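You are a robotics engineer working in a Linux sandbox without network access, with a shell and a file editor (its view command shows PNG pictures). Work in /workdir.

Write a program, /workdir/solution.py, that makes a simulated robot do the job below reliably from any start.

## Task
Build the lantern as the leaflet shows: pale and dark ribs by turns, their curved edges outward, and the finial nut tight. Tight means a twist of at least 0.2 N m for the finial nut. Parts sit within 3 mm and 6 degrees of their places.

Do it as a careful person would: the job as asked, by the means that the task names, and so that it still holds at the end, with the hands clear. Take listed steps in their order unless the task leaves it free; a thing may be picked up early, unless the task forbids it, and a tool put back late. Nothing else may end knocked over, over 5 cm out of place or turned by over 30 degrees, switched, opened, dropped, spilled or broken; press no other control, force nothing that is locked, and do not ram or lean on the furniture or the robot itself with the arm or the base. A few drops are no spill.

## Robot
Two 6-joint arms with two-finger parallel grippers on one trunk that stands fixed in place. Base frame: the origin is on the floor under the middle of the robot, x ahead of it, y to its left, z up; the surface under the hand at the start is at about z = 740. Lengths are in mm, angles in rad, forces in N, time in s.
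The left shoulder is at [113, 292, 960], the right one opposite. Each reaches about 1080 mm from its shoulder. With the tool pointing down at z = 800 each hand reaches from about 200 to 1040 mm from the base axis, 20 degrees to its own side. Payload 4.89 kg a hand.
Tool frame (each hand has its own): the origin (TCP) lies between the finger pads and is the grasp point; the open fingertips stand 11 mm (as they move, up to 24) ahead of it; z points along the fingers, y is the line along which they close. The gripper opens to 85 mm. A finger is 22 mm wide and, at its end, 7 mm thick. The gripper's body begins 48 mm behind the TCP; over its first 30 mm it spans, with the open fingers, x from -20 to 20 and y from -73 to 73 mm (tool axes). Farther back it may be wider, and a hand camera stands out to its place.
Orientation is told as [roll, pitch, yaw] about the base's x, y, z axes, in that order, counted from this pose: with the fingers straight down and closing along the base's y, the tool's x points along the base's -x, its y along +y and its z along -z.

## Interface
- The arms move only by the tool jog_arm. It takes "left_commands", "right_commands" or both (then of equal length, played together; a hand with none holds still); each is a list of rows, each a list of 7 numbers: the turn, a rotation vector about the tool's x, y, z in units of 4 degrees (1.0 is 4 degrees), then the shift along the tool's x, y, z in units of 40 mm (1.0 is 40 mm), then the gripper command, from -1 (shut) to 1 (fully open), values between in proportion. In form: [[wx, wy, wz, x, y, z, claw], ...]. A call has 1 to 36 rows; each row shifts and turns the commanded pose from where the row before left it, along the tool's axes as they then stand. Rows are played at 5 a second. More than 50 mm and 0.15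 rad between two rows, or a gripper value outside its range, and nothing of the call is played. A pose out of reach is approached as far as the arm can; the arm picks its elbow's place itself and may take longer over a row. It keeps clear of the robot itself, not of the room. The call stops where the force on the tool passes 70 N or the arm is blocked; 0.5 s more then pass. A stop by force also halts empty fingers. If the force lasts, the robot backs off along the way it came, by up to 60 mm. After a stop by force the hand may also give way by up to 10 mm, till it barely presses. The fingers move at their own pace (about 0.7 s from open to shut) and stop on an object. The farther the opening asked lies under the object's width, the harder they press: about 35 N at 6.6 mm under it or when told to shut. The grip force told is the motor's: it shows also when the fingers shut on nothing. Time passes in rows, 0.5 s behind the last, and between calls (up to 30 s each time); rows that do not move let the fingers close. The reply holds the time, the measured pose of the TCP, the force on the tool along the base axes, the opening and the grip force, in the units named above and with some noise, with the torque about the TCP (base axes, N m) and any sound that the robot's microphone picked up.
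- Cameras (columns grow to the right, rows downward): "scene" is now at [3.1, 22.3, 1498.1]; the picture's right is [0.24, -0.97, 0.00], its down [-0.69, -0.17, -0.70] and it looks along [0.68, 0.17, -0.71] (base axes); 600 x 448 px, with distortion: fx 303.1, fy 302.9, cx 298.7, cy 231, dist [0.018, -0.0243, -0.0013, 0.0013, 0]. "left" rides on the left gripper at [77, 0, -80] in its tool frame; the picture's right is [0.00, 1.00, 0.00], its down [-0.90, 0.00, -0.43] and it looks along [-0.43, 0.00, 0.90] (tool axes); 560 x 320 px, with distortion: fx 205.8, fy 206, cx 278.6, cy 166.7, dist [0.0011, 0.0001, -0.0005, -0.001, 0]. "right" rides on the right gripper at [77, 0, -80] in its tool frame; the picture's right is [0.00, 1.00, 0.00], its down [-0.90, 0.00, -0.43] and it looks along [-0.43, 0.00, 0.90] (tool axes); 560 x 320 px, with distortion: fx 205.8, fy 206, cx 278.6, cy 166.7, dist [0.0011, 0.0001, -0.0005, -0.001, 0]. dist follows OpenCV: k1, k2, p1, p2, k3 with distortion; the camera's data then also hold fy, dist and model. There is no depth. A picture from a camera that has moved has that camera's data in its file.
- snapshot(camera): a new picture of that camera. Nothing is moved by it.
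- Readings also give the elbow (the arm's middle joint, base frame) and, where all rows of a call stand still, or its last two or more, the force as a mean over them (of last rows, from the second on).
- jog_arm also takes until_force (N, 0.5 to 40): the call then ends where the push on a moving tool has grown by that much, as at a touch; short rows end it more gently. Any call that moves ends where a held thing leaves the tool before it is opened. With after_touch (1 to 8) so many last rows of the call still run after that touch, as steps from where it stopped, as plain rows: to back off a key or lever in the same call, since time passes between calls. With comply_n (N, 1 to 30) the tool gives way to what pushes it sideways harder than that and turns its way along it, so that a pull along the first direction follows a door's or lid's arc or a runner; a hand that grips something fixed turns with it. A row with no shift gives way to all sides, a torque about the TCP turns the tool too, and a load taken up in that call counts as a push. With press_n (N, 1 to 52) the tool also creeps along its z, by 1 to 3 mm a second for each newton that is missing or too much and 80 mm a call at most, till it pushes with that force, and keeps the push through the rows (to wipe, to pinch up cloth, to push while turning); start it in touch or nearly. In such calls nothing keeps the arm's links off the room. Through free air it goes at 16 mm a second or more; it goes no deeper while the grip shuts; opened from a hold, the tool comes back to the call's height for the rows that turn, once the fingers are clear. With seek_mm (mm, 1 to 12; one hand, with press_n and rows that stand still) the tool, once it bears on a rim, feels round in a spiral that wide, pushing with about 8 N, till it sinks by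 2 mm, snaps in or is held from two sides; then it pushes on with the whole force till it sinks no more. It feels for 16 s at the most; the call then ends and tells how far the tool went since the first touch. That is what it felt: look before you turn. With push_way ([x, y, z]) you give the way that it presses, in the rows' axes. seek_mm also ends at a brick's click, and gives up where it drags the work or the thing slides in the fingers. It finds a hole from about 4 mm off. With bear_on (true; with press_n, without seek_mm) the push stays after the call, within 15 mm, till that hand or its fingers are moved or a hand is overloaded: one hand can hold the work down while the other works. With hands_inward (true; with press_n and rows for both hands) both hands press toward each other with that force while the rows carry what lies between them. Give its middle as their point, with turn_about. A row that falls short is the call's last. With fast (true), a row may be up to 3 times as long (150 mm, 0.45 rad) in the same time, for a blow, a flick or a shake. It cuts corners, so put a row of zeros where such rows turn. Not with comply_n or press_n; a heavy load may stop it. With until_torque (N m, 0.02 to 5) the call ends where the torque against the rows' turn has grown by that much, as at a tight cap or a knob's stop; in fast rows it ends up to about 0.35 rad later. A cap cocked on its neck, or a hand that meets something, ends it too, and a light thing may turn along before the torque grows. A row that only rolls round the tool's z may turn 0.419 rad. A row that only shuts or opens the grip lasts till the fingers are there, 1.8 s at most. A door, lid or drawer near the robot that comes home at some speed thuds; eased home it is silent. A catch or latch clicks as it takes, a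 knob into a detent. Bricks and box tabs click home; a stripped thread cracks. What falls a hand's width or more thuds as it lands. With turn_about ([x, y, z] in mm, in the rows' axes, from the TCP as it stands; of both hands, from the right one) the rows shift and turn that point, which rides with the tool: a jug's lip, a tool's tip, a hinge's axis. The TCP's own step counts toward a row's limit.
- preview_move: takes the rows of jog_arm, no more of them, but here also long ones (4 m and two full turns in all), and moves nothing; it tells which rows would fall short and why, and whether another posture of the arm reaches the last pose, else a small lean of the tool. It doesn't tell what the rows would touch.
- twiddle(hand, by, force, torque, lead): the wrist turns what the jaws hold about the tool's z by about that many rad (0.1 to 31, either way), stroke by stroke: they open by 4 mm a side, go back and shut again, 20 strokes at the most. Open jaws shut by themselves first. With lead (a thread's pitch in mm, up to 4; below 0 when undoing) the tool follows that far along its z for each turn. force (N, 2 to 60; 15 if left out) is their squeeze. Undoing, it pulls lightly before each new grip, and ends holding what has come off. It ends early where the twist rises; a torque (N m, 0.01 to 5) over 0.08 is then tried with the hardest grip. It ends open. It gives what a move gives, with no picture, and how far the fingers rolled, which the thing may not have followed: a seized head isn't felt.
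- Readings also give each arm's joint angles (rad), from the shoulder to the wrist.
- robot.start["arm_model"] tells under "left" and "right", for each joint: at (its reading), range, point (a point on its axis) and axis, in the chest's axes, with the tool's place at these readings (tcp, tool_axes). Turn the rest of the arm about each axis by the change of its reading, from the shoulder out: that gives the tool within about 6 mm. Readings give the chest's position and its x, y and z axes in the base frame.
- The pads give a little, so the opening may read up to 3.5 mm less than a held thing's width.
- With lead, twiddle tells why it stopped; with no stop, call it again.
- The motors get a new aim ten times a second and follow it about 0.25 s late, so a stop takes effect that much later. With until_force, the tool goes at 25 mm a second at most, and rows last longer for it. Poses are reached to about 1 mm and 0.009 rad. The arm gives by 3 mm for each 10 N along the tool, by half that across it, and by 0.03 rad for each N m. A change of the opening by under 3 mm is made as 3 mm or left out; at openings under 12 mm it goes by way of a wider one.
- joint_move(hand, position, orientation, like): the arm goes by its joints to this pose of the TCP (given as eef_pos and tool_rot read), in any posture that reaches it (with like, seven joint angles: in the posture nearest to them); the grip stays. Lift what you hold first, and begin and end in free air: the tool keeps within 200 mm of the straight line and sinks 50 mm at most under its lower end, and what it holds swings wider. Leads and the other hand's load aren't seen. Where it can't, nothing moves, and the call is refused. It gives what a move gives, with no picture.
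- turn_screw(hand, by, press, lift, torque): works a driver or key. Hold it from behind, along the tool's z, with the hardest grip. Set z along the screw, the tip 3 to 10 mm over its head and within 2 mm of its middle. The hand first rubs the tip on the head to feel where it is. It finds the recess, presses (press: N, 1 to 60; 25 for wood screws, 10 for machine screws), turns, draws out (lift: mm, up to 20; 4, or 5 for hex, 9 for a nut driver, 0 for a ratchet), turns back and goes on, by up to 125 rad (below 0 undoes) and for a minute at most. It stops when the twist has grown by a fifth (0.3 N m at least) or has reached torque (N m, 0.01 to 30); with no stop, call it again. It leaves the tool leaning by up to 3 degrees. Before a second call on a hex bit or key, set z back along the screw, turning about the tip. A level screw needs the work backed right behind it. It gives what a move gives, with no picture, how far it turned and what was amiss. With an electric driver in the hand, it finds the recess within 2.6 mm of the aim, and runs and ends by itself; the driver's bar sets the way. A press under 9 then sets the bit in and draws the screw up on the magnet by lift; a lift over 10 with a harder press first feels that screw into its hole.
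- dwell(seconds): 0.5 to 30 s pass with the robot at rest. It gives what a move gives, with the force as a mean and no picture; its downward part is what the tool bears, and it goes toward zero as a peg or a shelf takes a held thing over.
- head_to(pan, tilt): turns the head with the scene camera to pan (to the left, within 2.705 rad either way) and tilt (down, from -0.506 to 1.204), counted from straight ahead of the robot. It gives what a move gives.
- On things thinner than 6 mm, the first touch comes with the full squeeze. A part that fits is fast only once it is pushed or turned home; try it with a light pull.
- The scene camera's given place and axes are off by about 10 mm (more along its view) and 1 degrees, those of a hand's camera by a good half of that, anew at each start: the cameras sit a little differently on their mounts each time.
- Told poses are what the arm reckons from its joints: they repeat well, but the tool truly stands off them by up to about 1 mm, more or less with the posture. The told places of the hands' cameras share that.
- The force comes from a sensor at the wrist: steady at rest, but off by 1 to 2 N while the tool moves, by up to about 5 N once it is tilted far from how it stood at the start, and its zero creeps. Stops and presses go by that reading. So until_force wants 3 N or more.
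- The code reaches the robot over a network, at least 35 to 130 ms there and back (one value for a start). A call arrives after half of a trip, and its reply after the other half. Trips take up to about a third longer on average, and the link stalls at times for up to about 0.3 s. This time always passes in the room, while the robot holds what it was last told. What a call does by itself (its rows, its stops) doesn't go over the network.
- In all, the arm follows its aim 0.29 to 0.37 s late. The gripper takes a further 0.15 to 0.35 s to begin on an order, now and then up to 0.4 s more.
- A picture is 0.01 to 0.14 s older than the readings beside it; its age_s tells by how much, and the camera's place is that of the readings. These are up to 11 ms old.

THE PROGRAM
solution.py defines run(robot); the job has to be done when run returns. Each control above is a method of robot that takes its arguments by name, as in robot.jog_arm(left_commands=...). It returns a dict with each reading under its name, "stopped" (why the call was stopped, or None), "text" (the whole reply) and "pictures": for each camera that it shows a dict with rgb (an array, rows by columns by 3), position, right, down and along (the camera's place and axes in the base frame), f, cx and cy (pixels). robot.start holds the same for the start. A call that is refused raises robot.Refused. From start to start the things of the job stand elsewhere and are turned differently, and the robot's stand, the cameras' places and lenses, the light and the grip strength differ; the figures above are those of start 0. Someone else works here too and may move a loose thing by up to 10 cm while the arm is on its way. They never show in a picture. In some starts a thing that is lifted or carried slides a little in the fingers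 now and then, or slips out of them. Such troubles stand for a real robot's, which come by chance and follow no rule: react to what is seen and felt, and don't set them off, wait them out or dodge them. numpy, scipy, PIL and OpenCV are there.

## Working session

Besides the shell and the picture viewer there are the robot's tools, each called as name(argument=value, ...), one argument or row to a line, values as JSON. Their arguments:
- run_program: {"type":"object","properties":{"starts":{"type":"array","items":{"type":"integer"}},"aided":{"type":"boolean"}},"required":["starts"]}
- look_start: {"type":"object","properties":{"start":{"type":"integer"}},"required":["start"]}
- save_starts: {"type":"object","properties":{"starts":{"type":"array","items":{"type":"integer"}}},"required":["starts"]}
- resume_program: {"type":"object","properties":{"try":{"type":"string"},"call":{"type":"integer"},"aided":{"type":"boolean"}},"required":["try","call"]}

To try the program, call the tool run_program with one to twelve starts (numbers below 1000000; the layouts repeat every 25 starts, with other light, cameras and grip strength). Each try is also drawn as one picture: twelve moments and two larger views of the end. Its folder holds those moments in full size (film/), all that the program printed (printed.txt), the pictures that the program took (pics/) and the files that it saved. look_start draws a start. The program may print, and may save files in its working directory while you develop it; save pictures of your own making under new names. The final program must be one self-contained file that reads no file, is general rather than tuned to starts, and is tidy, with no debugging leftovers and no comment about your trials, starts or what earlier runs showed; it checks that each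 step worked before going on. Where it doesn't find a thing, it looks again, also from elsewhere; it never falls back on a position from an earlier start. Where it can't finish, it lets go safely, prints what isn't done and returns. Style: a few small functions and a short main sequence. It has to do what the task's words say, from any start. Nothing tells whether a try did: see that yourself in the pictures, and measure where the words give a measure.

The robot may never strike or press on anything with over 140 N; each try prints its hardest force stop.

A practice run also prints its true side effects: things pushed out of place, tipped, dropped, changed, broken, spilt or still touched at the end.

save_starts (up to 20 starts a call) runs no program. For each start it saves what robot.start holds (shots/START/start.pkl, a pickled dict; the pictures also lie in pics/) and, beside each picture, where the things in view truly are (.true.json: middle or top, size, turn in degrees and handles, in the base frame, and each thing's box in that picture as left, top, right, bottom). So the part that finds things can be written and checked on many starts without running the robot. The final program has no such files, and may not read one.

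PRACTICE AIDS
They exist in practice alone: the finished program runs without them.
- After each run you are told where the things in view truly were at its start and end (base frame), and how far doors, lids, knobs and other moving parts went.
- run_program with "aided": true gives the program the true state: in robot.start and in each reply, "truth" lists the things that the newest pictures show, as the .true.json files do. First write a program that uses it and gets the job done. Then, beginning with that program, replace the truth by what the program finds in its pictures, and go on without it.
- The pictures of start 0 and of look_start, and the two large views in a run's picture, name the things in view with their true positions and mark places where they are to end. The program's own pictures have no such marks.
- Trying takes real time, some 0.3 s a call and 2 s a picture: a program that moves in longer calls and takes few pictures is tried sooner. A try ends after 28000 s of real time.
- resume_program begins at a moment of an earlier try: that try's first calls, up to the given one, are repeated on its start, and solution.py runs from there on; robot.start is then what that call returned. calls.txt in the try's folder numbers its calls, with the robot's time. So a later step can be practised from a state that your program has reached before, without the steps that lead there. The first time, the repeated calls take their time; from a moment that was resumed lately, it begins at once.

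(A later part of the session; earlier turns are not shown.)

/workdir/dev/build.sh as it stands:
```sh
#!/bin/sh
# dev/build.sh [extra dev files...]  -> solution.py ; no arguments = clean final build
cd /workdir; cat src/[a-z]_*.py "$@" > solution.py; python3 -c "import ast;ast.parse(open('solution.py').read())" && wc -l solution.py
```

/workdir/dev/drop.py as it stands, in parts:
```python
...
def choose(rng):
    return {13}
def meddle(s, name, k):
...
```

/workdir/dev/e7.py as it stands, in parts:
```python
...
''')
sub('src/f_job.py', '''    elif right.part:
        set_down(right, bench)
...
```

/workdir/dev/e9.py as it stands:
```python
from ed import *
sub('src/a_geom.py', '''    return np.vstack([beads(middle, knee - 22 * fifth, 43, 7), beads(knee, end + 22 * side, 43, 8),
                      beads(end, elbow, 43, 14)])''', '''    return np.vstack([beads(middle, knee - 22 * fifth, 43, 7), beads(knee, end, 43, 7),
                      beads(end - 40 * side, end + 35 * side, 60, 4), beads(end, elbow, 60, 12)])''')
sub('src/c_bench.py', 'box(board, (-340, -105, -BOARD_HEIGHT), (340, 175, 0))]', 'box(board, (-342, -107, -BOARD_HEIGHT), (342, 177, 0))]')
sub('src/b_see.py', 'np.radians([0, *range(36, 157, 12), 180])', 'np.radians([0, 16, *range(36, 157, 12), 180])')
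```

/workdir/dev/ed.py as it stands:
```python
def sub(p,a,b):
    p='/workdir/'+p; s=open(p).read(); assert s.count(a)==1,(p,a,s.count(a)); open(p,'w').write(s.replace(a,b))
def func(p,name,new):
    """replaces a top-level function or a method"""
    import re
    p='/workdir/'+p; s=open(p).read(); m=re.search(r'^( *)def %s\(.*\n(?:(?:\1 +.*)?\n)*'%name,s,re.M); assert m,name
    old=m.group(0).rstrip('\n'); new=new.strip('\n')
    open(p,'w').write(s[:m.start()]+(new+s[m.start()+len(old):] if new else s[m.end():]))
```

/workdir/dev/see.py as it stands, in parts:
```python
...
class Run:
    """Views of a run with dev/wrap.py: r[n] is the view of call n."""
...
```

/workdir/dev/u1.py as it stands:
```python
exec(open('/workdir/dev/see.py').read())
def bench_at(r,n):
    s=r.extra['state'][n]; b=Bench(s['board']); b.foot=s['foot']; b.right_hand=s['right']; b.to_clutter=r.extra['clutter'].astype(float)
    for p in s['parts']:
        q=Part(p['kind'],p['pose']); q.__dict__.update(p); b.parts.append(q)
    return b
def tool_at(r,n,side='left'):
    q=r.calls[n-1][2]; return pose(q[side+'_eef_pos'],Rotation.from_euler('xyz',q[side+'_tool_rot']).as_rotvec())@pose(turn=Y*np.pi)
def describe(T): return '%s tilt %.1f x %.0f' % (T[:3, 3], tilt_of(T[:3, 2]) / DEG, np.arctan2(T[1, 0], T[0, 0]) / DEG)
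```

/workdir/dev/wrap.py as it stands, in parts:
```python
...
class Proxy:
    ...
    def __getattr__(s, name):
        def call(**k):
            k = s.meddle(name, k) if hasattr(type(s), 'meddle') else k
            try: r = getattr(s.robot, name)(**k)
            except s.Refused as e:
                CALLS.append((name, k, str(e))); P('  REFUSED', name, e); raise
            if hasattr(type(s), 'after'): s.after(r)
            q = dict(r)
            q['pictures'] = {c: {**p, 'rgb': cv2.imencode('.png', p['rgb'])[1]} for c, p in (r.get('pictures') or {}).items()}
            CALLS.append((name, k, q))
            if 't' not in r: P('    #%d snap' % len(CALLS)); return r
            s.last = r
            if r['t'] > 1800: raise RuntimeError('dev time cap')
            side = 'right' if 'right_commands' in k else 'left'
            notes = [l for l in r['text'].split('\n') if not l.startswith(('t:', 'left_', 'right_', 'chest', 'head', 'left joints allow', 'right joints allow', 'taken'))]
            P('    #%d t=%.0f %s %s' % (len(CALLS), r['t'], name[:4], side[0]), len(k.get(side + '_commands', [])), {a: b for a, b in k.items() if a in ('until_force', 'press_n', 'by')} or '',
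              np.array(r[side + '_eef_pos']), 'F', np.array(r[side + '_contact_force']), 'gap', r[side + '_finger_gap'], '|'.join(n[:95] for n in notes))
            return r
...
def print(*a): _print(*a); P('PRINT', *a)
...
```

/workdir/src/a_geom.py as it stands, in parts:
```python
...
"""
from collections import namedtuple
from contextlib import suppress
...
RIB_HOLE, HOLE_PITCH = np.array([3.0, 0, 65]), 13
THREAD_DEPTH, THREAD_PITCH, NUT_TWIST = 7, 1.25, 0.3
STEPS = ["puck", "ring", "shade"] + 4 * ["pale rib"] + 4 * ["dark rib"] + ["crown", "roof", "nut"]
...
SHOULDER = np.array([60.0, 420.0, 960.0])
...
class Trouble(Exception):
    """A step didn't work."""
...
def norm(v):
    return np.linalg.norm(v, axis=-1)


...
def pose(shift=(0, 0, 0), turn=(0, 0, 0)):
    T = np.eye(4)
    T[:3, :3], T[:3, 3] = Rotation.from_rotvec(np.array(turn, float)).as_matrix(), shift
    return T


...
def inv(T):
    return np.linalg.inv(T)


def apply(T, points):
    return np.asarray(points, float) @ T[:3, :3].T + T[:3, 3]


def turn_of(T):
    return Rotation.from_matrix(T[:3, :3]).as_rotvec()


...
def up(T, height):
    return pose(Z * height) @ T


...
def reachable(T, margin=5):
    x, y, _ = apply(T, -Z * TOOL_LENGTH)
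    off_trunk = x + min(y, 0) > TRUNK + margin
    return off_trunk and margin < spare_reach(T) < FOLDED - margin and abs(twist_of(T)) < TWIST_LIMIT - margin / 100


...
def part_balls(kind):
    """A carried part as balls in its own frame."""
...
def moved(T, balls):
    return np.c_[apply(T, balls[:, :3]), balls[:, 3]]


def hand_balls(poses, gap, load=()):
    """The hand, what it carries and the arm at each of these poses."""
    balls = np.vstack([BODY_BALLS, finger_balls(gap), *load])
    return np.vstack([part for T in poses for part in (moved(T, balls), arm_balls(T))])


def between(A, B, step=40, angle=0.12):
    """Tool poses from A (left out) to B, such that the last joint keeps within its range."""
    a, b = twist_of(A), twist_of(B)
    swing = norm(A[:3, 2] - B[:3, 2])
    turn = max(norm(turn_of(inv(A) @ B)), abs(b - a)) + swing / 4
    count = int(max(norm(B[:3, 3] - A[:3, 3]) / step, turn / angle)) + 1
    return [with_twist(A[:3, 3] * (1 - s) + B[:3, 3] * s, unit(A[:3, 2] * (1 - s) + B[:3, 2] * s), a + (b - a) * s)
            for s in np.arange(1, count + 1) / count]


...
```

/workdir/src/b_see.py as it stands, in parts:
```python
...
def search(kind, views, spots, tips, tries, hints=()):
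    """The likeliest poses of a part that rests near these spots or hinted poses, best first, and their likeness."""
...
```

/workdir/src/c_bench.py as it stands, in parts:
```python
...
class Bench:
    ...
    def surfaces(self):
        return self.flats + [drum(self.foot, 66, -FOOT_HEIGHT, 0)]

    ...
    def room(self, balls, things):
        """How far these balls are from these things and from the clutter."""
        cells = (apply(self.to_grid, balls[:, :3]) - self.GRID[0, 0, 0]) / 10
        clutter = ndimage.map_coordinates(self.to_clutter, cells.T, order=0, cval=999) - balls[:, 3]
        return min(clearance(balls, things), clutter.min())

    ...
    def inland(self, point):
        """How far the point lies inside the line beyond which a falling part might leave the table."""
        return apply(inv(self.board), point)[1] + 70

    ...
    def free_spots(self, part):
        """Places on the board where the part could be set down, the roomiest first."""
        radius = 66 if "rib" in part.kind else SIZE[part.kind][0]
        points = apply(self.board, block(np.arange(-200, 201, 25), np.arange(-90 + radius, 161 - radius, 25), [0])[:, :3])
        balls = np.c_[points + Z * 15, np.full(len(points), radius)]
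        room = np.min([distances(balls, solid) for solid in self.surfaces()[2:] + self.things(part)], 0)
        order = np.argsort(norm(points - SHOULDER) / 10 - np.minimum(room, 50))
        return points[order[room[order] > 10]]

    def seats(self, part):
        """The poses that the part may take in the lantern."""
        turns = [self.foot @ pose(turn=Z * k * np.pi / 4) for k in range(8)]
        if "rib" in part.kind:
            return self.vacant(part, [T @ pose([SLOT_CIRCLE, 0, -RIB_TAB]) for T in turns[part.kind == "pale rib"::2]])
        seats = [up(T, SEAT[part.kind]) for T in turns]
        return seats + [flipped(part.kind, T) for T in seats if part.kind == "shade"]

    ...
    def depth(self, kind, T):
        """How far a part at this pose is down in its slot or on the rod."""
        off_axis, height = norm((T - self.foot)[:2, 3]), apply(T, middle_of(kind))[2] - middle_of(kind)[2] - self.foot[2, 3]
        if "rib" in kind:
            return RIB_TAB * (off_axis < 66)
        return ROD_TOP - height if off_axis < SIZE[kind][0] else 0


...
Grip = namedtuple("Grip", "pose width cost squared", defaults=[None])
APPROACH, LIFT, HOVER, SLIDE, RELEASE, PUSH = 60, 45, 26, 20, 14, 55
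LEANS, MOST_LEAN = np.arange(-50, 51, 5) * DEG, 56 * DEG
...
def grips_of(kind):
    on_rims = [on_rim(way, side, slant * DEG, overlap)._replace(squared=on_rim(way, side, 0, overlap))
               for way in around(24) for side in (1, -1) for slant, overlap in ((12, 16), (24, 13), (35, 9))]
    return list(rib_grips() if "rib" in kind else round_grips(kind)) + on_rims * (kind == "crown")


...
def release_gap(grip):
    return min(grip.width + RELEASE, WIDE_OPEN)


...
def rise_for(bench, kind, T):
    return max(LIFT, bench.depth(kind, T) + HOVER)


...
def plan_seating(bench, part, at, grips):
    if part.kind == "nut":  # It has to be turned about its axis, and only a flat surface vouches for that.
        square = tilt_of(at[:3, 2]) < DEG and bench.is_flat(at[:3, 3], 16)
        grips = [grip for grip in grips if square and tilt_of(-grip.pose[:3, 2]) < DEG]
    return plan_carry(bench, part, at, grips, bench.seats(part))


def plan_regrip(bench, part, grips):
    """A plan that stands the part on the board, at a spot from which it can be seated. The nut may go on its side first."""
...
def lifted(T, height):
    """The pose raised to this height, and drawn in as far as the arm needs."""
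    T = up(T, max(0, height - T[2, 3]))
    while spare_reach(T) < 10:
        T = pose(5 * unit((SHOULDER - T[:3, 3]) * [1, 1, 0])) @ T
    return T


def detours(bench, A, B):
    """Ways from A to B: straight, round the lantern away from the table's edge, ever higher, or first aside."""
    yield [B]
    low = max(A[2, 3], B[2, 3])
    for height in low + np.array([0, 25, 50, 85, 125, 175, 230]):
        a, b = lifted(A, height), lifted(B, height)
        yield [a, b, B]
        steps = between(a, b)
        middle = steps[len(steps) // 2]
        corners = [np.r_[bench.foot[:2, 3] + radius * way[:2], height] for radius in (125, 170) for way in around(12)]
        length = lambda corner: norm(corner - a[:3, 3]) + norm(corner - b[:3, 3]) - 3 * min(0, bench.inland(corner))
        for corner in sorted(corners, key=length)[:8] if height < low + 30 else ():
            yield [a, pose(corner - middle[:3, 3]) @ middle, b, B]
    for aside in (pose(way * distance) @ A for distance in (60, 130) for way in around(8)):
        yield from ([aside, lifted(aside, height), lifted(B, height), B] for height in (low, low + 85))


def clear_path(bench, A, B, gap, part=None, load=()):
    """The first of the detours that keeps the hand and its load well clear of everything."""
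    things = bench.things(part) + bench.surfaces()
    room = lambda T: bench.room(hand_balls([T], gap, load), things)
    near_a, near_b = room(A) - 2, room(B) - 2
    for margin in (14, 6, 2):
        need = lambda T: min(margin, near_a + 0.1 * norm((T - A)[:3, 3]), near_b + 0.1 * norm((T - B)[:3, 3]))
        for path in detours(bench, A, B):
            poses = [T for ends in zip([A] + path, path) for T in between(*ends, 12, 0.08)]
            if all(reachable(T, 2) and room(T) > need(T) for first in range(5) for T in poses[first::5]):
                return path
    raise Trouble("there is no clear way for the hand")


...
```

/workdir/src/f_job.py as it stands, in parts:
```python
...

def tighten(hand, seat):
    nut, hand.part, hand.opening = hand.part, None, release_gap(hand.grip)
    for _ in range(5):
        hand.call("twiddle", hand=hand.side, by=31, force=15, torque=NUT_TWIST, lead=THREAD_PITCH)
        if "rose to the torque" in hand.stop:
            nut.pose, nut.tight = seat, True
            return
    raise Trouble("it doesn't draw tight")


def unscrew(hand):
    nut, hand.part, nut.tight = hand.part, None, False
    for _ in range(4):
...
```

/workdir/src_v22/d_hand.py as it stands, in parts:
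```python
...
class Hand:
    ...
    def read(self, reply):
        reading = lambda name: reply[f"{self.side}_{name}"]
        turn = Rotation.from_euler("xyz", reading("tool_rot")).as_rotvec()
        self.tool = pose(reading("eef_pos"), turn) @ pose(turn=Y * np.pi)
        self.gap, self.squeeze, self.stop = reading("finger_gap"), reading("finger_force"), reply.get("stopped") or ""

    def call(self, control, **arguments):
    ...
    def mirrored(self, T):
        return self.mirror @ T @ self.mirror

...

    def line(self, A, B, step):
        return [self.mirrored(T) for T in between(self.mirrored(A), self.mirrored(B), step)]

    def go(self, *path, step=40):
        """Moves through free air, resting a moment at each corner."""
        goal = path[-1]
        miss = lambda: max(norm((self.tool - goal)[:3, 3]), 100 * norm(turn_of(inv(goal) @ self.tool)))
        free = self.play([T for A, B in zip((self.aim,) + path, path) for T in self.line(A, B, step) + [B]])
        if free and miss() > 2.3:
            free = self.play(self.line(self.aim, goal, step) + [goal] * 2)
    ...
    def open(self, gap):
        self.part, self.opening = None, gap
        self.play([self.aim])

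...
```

```bash
cd /workdir/dev && cat > e10.py <<'EOF'
from ed import *
sub('src/a_geom.py', 'from collections import namedtuple', 'import re\nfrom collections import namedtuple')
sub('src/a_geom.py', 'THREAD_DEPTH, THREAD_PITCH, NUT_TWIST = 7, 1.25, 0.3', 'THREAD_DEPTH, THREAD_PITCH = 7, 1.25\nLEAST_TWIST, AIMED_TWIST = 0.21, 0.3')
func('src/f_job.py', 'tighten', '''
def tighten(hand, seat):
    """Screws the nut down to the twist aimed at, or as far as the pads can if that is tight enough."""
    nut, hand.part, hand.opening = hand.part, None, release_gap(hand.grip)
    for force in (15, 15, 15, 40, 40, 40):
        hand.call("twiddle", hand=hand.side, by=31, force=force, torque=AIMED_TWIST, lead=THREAD_PITCH)
        slipped_at = re.search(r"about (\\d+\\.\\d+) N m", hand.stop)
        if "rose to the torque" in hand.stop or slipped_at and float(slipped_at[1]) >= LEAST_TWIST:
            nut.pose, nut.tight = seat, True
            return
    raise Trouble("it doesn't draw tight")
''')
func('src/d_hand.py', 'line', '''
    def line(self, A, B, step):
        """Poses from A to B that lie close enough together for the rows of a call."""
        for share in (1, 0.7, 0.4):
            poses = [self.mirrored(T) for T in between(self.mirrored(A), self.mirrored(B), share * step, share * 0.12)]
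            if all(norm(turn_of(inv(P) @ Q)) < 0.148 for P, Q in zip([A] + poses, poses)):
                break
        return poses
''')
sub('src/a_geom.py', 'def between(A, B, step=40, angle=0.12):', 'def between(A, B, step, angle):')
sub('src/c_bench.py', 'steps = between(a, b)', 'steps = between(a, b, 40, 0.12)')
EOF
python3 e10.py && cd .. && dev/build.sh dev/wrap.py && grep -n "between(" src/*.py; . dev/show.sh; for r in 025_start372 025_start374 025_start377 025_start378 025_start379 024_start367; do echo $r; grep -B4 "PRINT.*slipped" runs/$r/out.txt | grep -e "left the tool" -e clear_path -e '^put' -e '^gauge' | f 130; done
```

```text
1735 solution.py
src/a_geom.py:202:def between(A, B, step, angle):
src/c_bench.py:408:        steps = between(a, b, 40, 0.12)
src/c_bench.py:426:            poses = [T for ends in zip([A] + path, path) for T in between(*ends, 12, 0.08)]
src/d_hand.py:55:            poses = [self.mirrored(T) for T in between(self.mirrored(A), self.mirrored(B), share * step, share * 0.12)]
025_start372
put
 clear_path (0.3s) [1089. 412. 1005.] [ 722. 362. 1005.] [722. 362. 980.]
 #286 t=641 l 19 [1091.1 410.5 977.8] F [-0.4 -0.2 0.1] gap 0.0 STOP 5 (left hand): the held thing left the tool; the commanded po
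put
 clear_path (0.4s) [ 552. 244. 1010.] [ 728. 360. 1010.] [728. 360. 985.]
 #346 t=783 l 17 [ 554. 243.9 1008.6] F [ 0.5 0.4 -0.1] gap 0.0 heard: thud|STOP 7 (left hand): the held thing left the tool; the 
025_start374
 #250 t=559 l 4 {'uf': 20} [770. 75.4 808.1] F [-0.6 0. -0.3] gap 0.0 STOP 3 (left hand): the held thing left the tool; the comman
025_start377
put
 clear_path (0.2s) [ 825. 131. 1014.] [ 726. 290. 1014.] [726. 290. 989.]
 #260 t=607 l 18 [ 823.9 132. 1007.1] F [ 0. -0.6 0. ] gap 0.0 heard: thud|STOP 5 (left hand): the held thing left the tool; the c
put
 clear_path (0.1s) [ 728. 291. 1004.] [ 550. 221. 1004.] [550. 221. 805.]
 #368 t=1372 l 32 [ 552.5 221. 1003.3] F [ 0.1 -0.6 0.4] gap 0.0 heard: thud|STOP 25 (left hand): the held thing left the tool; th
025_start378
put
gauge
 clear_path (1.1s) [624. 36. 924.] [681. 284. 924.] [681. 284. 924.]
 #139 t=311 l 15 [674.1 255. 924.4] F [-0.9 0.1 0.7] gap 0.0 STOP 11 (left hand): the held thing left the tool; the commanded pose
025_start379
put
gauge
 clear_path (1.0s) [624. 37. 923.] [621. 228. 923.] [682. 284. 923.] [682. 284. 923.]
 #138 t=300 l 17 [644.8 251.1 923.1] F [-1. -0.4 -0.4] gap 0.0 STOP 12 (left hand): the held thing left the tool; the commanded po
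024_start367
put
 clear_path (0.2s) [ 877. 367. 1072.] [ 727. 290. 1072.] [ 727. 290. 1047.]
 #98 t=197 l 14 [ 853.1 354.4 1070.7] F [ 0.8 1.2 -0.8] gap 30.4 heard: thud|STOP 7 (left hand): the held thing left the tool; the
put
gauge
 clear_path (0.3s) [912. 466. 947.] [837. 228. 947.] [768. 259. 947.] [768. 259. 922.]
 #227 t=494 l 21 [836.3 227.9 947.3] F [0.4 0.4 0.6] gap 0.0 STOP 11 (left hand): the held thing left the tool; the commanded pose
put
 clear_path (0.3s) [ 592. 232. 1011.] [ 728. 289. 1011.] [728. 289. 986.]
```

```bash
cd /workdir/dev && cat > e11.py <<'EOF'
from ed import *
sub('src/c_bench.py', '''        """Places on the board where the part could be set down, the roomiest first."""''',
 '''        """Places on the board where the part could be set down: roomy, near and off the table's edge first."""''')
sub('src/c_bench.py', "order = np.argsort(norm(points - SHOULDER) / 10 - np.minimum(room, 50))",
 "order = np.argsort(norm(points - SHOULDER) / 10 - np.minimum(room, 50) - np.minimum(self.inland(points), INLAND) / 5)")
sub('src/c_bench.py', "return apply(inv(self.board), point)[1] + 70", "return apply(inv(self.board), point)[..., 1] + 70")
sub('src/c_bench.py', "APPROACH, LIFT, HOVER, SLIDE, RELEASE, PUSH = 60, 45, 26, 20, 14, 55", "APPROACH, LIFT, HOVER, SLIDE, RELEASE, PUSH, INLAND = 60, 45, 26, 20, 14, 55, 90")
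sub('src/c_bench.py', '''def detours(bench, A, B):
    """Ways from A to B: straight, round the lantern away from the table's edge, ever higher, or first aside."""
    yield [B]
    low = max(A[2, 3], B[2, 3])
''', '''def detours(bench, A, B, part):
    """Ways from A to B: straight, round the lantern, ever higher, or first aside. A part keeps off the table's edge."""
    yield [B]
    low = max(A[2, 3], B[2, 3])
    if part and bench.inland(part.middle) < INLAND - 30:
        for inward in (pose(bench.board[:3, 1] * share * (INLAND - bench.inland(part.middle))) @ A for share in (1, 0.6)):
            yield from ([inward, lifted(inward, height), lifted(B, height), B] for height in (low, low + 25))
''')
sub('src/c_bench.py', "for path in detours(bench, A, B):", "for path in detours(bench, A, B, part):")
EOF
python3 e11.py && cd .. && dev/build.sh dev/wrap.py && cd dev && cat > y7.py <<'EOF'
exec(open('u1.py').read())
import glob,time
for f in sorted(glob.glob('/workdir/runs/025_*')):
    r=Run(f.split('/')[-1]); n=min(k for k,s in r.extra['state'].items() if len(s['parts'])==14 and s['parts'][-1]['pose'][2,3]>600); b=bench_at(r,n); row=[]; t0=time.time()
    for kind in STEPS:
        part=max([p for p in b.parts if p.kind==kind and not p.mounted],key=lambda p:norm(p.middle-SHOULDER)); txt=kind[-4:]
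        for _ in range(3):
            gr=grips_of(kind); plan=plan_seating(b,part,part.pose,gr); seat=bool(plan); plan=plan or plan_regrip(b,part,gr)
            if not plan: txt+=' NONE'; break
            grip,op,target=plan; A=up(part.pose@grip.pose,rise_for(b,kind,part.pose)); n0=b.inland(part.middle); part.pose=A@inv(grip.pose)
            B=up(target,b.depth(kind,target)+HOVER)@grip.pose; balls=moved(inv(grip.pose),part_balls(kind))
            try: path=clear_path(b,A,B,grip.width,part,[balls,moved(pose(-SLIDE*B[2,:3]),balls)]); txt+='(%.0f>%.0f)'%(n0,b.inland((path[0]@inv(grip.pose))[:3,3])) if n0<60 else ''
            except Trouble: txt+=' NOPATH'
            part.pose=target
            if seat: break
            txt+='R%s'%apply(inv(b.board),target[:3,3])[:2].round()
        part.pose=b.seats(part)[0] if not plan else part.pose; part.mounted=True
        if 'rib' not in kind or len(txt)>4: row.append(txt)
    print(f[-3:],' '.join(row),'%.0fs'%(time.time()-t0))
EOF
python3 y7.py
```

```text
1738 solution.py
369 puck ring(39>90) hade  rib(25>25)  rib(25>25) rown roof nut(-22>94)R[175.  23.] 9s
370 puck(-26>-26) ring(-43>-41) hade  rib(25>25)  rib(25>25) rown roof nut(57>94)R[175.  23.] 7s
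371 puck(-29>-29) ring(-37>-35) hade  rib(25>25)  rib(25>25) rown roof nut(6>93)R[175.  24.] 9s
372 puck ring(49>90) hade  rib(25>25)  rib(25>25) rown roof nut(28>93)R[175.  24.] 7s
373 puck ring(-23>-23) hade  rib(25>25)  rib(25>25) rown roof nut(44>94)R[175.  24.] 8s
374 puck ring(-26>90) hade  rib(25>25)  rib(25>25) rown roof nut(45>93)R[175.  23.] 8s
375 puck(-14>90) ring(-29>-29) hade  rib(25>25)  rib(25>25) rown roof nut(35>93)R[175.  24.] 7s
376 puck(54>90) ring(49>90) hade  rib(25>25)  rib(25>25) rown roof nut(-48>-47)R[175.  24.] 8s
377 puck ring(-3>53) hade  rib(25>25)  rib(25>25) rown roof nut(-25>93)R[175.  24.] 7s
378 puck ring hade  rib(25>25)  rib(25>25) rown roof nut(-49>34)R[175.  24.] 7s
379 puck ring(-46>-44) hade  rib(25>25)  rib(25>25) rown roof nut(-23>93)R[175.  24.] 7s
380 puck ring(-51>-50) hade  rib(25>25)  rib(25>25) rown roof nut(44>93)R[175.  24.] 7s
```

```bash
cd /workdir/dev && python3 - <<'EOF'
from ed import *
sub('src/c_bench.py', '''    if part and bench.inland(part.middle) < INLAND - 30:
        for inward in (pose(bench.board[:3, 1] * share * (INLAND - bench.inland(part.middle))) @ A for share in (1, 0.6)):
            yield from ([inward, lifted(inward, height), lifted(B, height), B] for height in (low, low + 25))
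''','''    if part and (short := INLAND - bench.inland(part.middle)) > 30:
        for inward in (pose(apply(bench.board, [u, short, 20]) - bench.board[:3, 3]) @ A for u in (0, 60, -60)):
            yield from ([inward, lifted(inward, height), lifted(B, height), B] for height in (low, low + 25))
''')
EOF
cd .. && dev/build.sh dev/wrap.py && cd dev && python3 y7.py
```

```text
1738 solution.py
369 puck ring(39>90) hade  rib(25>25)  rib(25>25) rown roof nut(-22>94)R[175.  23.] 9s
370 puck(-26>-26) ring(-43>92) hade  rib(25>25)  rib(25>25) rown roof nut(57>94)R[175.  23.] 8s
371 puck(-29>-29) ring(-37>-35) hade  rib(25>25)  rib(25>25) rown roof nut(6>93)R[175.  24.] 9s
372 puck ring(49>90) hade  rib(25>25)  rib(25>25) rown roof nut(28>93)R[175.  24.] 7s
373 puck ring(-23>-23) hade  rib(25>25)  rib(25>25) rown roof nut(44>94)R[175.  24.] 9s
374 puck ring(-26>90) hade  rib(25>25)  rib(25>25) rown roof nut(45>93)R[175.  23.] 8s
375 puck(-14>90) ring(-29>-29) hade  rib(25>25)  rib(25>25) rown roof nut(35>93)R[175.  24.] 7s
376 puck(54>90) ring(49>90) hade  rib(25>25)  rib(25>25) rown roof nut(-48>91)R[175.  24.] 8s
377 puck ring(-3>-2) hade  rib(25>25)  rib(25>25) rown roof nut(-25>93)R[175.  24.] 8s
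378 puck ring hade  rib(25>25)  rib(25>25) rown roof nut(-49>89)R[175.  24.] 8s
379 puck ring(-46>-44) hade  rib(25>25)  rib(25>25) rown roof nut(-23>93)R[175.  24.] 8s
380 puck ring(-51>-50) hade  rib(25>25)  rib(25>25) rown roof nut(44>93)R[175.  24.] 7s
```

```bash
cd /workdir/dev && cat > y8.py <<'EOF'
exec(open('u1.py').read())
for s,kind in ((375,'ring'),(379,'ring'),(380,'ring'),(370,'puck'),(373,'ring')):
    r=Run('025_start%d'%s); n=min(k for k,s in r.extra['state'].items() if len(s['parts'])==14 and s['parts'][-1]['pose'][2,3]>600); b=bench_at(r,n)
    part=[p for p in b.parts if p.kind==kind][0]
    grip,op,target=plan_seating(b,part,part.pose,grips_of(kind)); A=up(part.pose@grip.pose,45); part.pose=A@inv(grip.pose)
    B=up(target,b.depth(kind,target)+HOVER)@grip.pose; balls=moved(inv(grip.pose),part_balls(kind)); load=[balls,moved(pose(-SLIDE*B[2,:3]),balls)]
    things=b.things(part)+b.surfaces(); room=lambda T:b.room(hand_balls([T],grip.width,load),things)
    print(s,apply(inv(b.board),part.middle).round(),describe(A),room(A),room(B))
    for k,path in enumerate(detours(b,A,B,part)):
        if k>6: break
        if k%2: print('  ',[(round(min(room(T) for T in between(*e,12,.08))),all(reachable(T,2) for T in between(*e,12,.08))) for e in zip([A]+path,path)])
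EOF
python3 y8.py
```

```text
375 [109. -99.  51.] [573.68 281.83 820.43] tilt 139.5 x -177 24.91990791477318 14.065397852791353
   [(7, True), (16, True), (6, True), (14, True)]
   [(0, True), (2, True), (6, True), (14, True)]
   [(10, True), (18, True), (6, True), (14, True)]
379 [  48. -116.   47.] [613.98 336.37 817.86] tilt 153.1 x 131 21.540749859080645 14.065934803086606
   [(-9, True), (16, True), (3, True), (14, True)]
   [(8, True), (37, True), (6, True), (14, True)]
   [(-13, True), (-1, True), (-1, True), (14, True)]
380 [ 144. -121.   46.] [581.17 308.11 816.07] tilt 148.6 x 145 22.067371144862424 14.065997414407533
   [(5, True), (31, True), (6, True), (14, True)]
   [(-7, True), (-6, True), (6, True), (14, True)]
   [(7, True), (24, True), (6, True), (14, True)]
370 [-236.  -96.   54.] [821.5  525.68 819.73] tilt 139.6 x 175 12.378574206692814 18.023786640804268
   [(-10, True), (-6, True), (6, True), (18, True)]
   [(1, True), (25, True), (6, True), (18, True)]
   [(-10, True), (-2, True), (6, True), (18, True)]
373 [247. -93.  51.] [485.33 259.87 820.92] tilt 139.5 x 112 12.700441344374727 14.066047639192238
   [(-11, True), (-9, True), (6, True), (14, True)]
   [(-11, True), (-9, True), (6, True), (14, True)]
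   [(-5, True), (19, True), (5, True), (14, True)]
```

```bash
cd /workdir/dev && python3 - <<'EOF'
from ed import *
sub('src/c_bench.py', '''        for inward in (pose(apply(bench.board, [u, short, 20]) - bench.board[:3, 3]) @ A for u in (0, 60, -60)):
            yield from ([inward, lifted(inward, height), lifted(B, height), B] for height in (low, low + 25))
''','''        for inward in (pose(bench.board[:3, :3] @ [u, short, z]) @ A for z in (10, 60, 140) for u in (0, 60, -60)):
            yield [inward, lifted(inward, low + 25), lifted(B, low + 25), B]
''')
EOF
cd .. && dev/build.sh dev/wrap.py && cd dev && python3 y7.py
```

```text
1738 solution.py
369 puck ring(39>90) hade  rib(25>90)  rib(25>25) rown roof nut(-22>94)R[175.  23.] 9s
370 puck(-26>-26) ring(-43>92) hade  rib(25>90)  rib(25>25) rown roof nut(57>94)R[175.  23.] 8s
371 puck(-29>-29) ring(-37>-35) hade  rib(25>90)  rib(25>25) rown roof nut(6>93)R[175.  24.] 9s
372 puck ring(49>90) hade  rib(25>25)  rib(25>25) rown roof nut(28>93)R[175.  24.] 7s
373 puck ring(-23>-23) hade  rib(25>90)  rib(25>25) rown roof nut(44>94)R[175.  24.] 8s
374 puck ring(-26>90) hade  rib(25>90)  rib(25>25) rown roof nut(45>93)R[175.  23.] 7s
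375 puck(-14>90) ring(-29>90) hade  rib(25>25)  rib(25>25) rown roof nut(35>93)R[175.  24.] 7s
376 puck(54>90) ring(49>90) hade  rib(25>90)  rib(25>25) rown roof nut(-48>91)R[175.  24.] 7s
377 puck ring(-3>90) hade  rib(25>90)  rib(25>25) rown roof nut(-25>93)R[175.  24.] 7s
378 puck ring hade  rib(25>25)  rib(25>25) rown roof nut(-49>89)R[175.  24.] 7s
379 puck ring(-46>92) hade  rib(25>25)  rib(25>25) rown roof nut(-23>93)R[175.  24.] 7s
380 puck ring(-51>91) hade  rib(25>25)  rib(25>25) rown roof nut(44>93)R[175.  24.] 7s
```

```bash
cd /workdir && sed -i 's/^    return {13}$/    return set(rng.choice(14, 2, replace=False).tolist())/' dev/drop.py && sed -i 's/> 1800: raise/> 2600: raise/' dev/wrap.py && dev/build.sh dev/wrap.py dev/drop.py
```

```text
1767 solution.py
```

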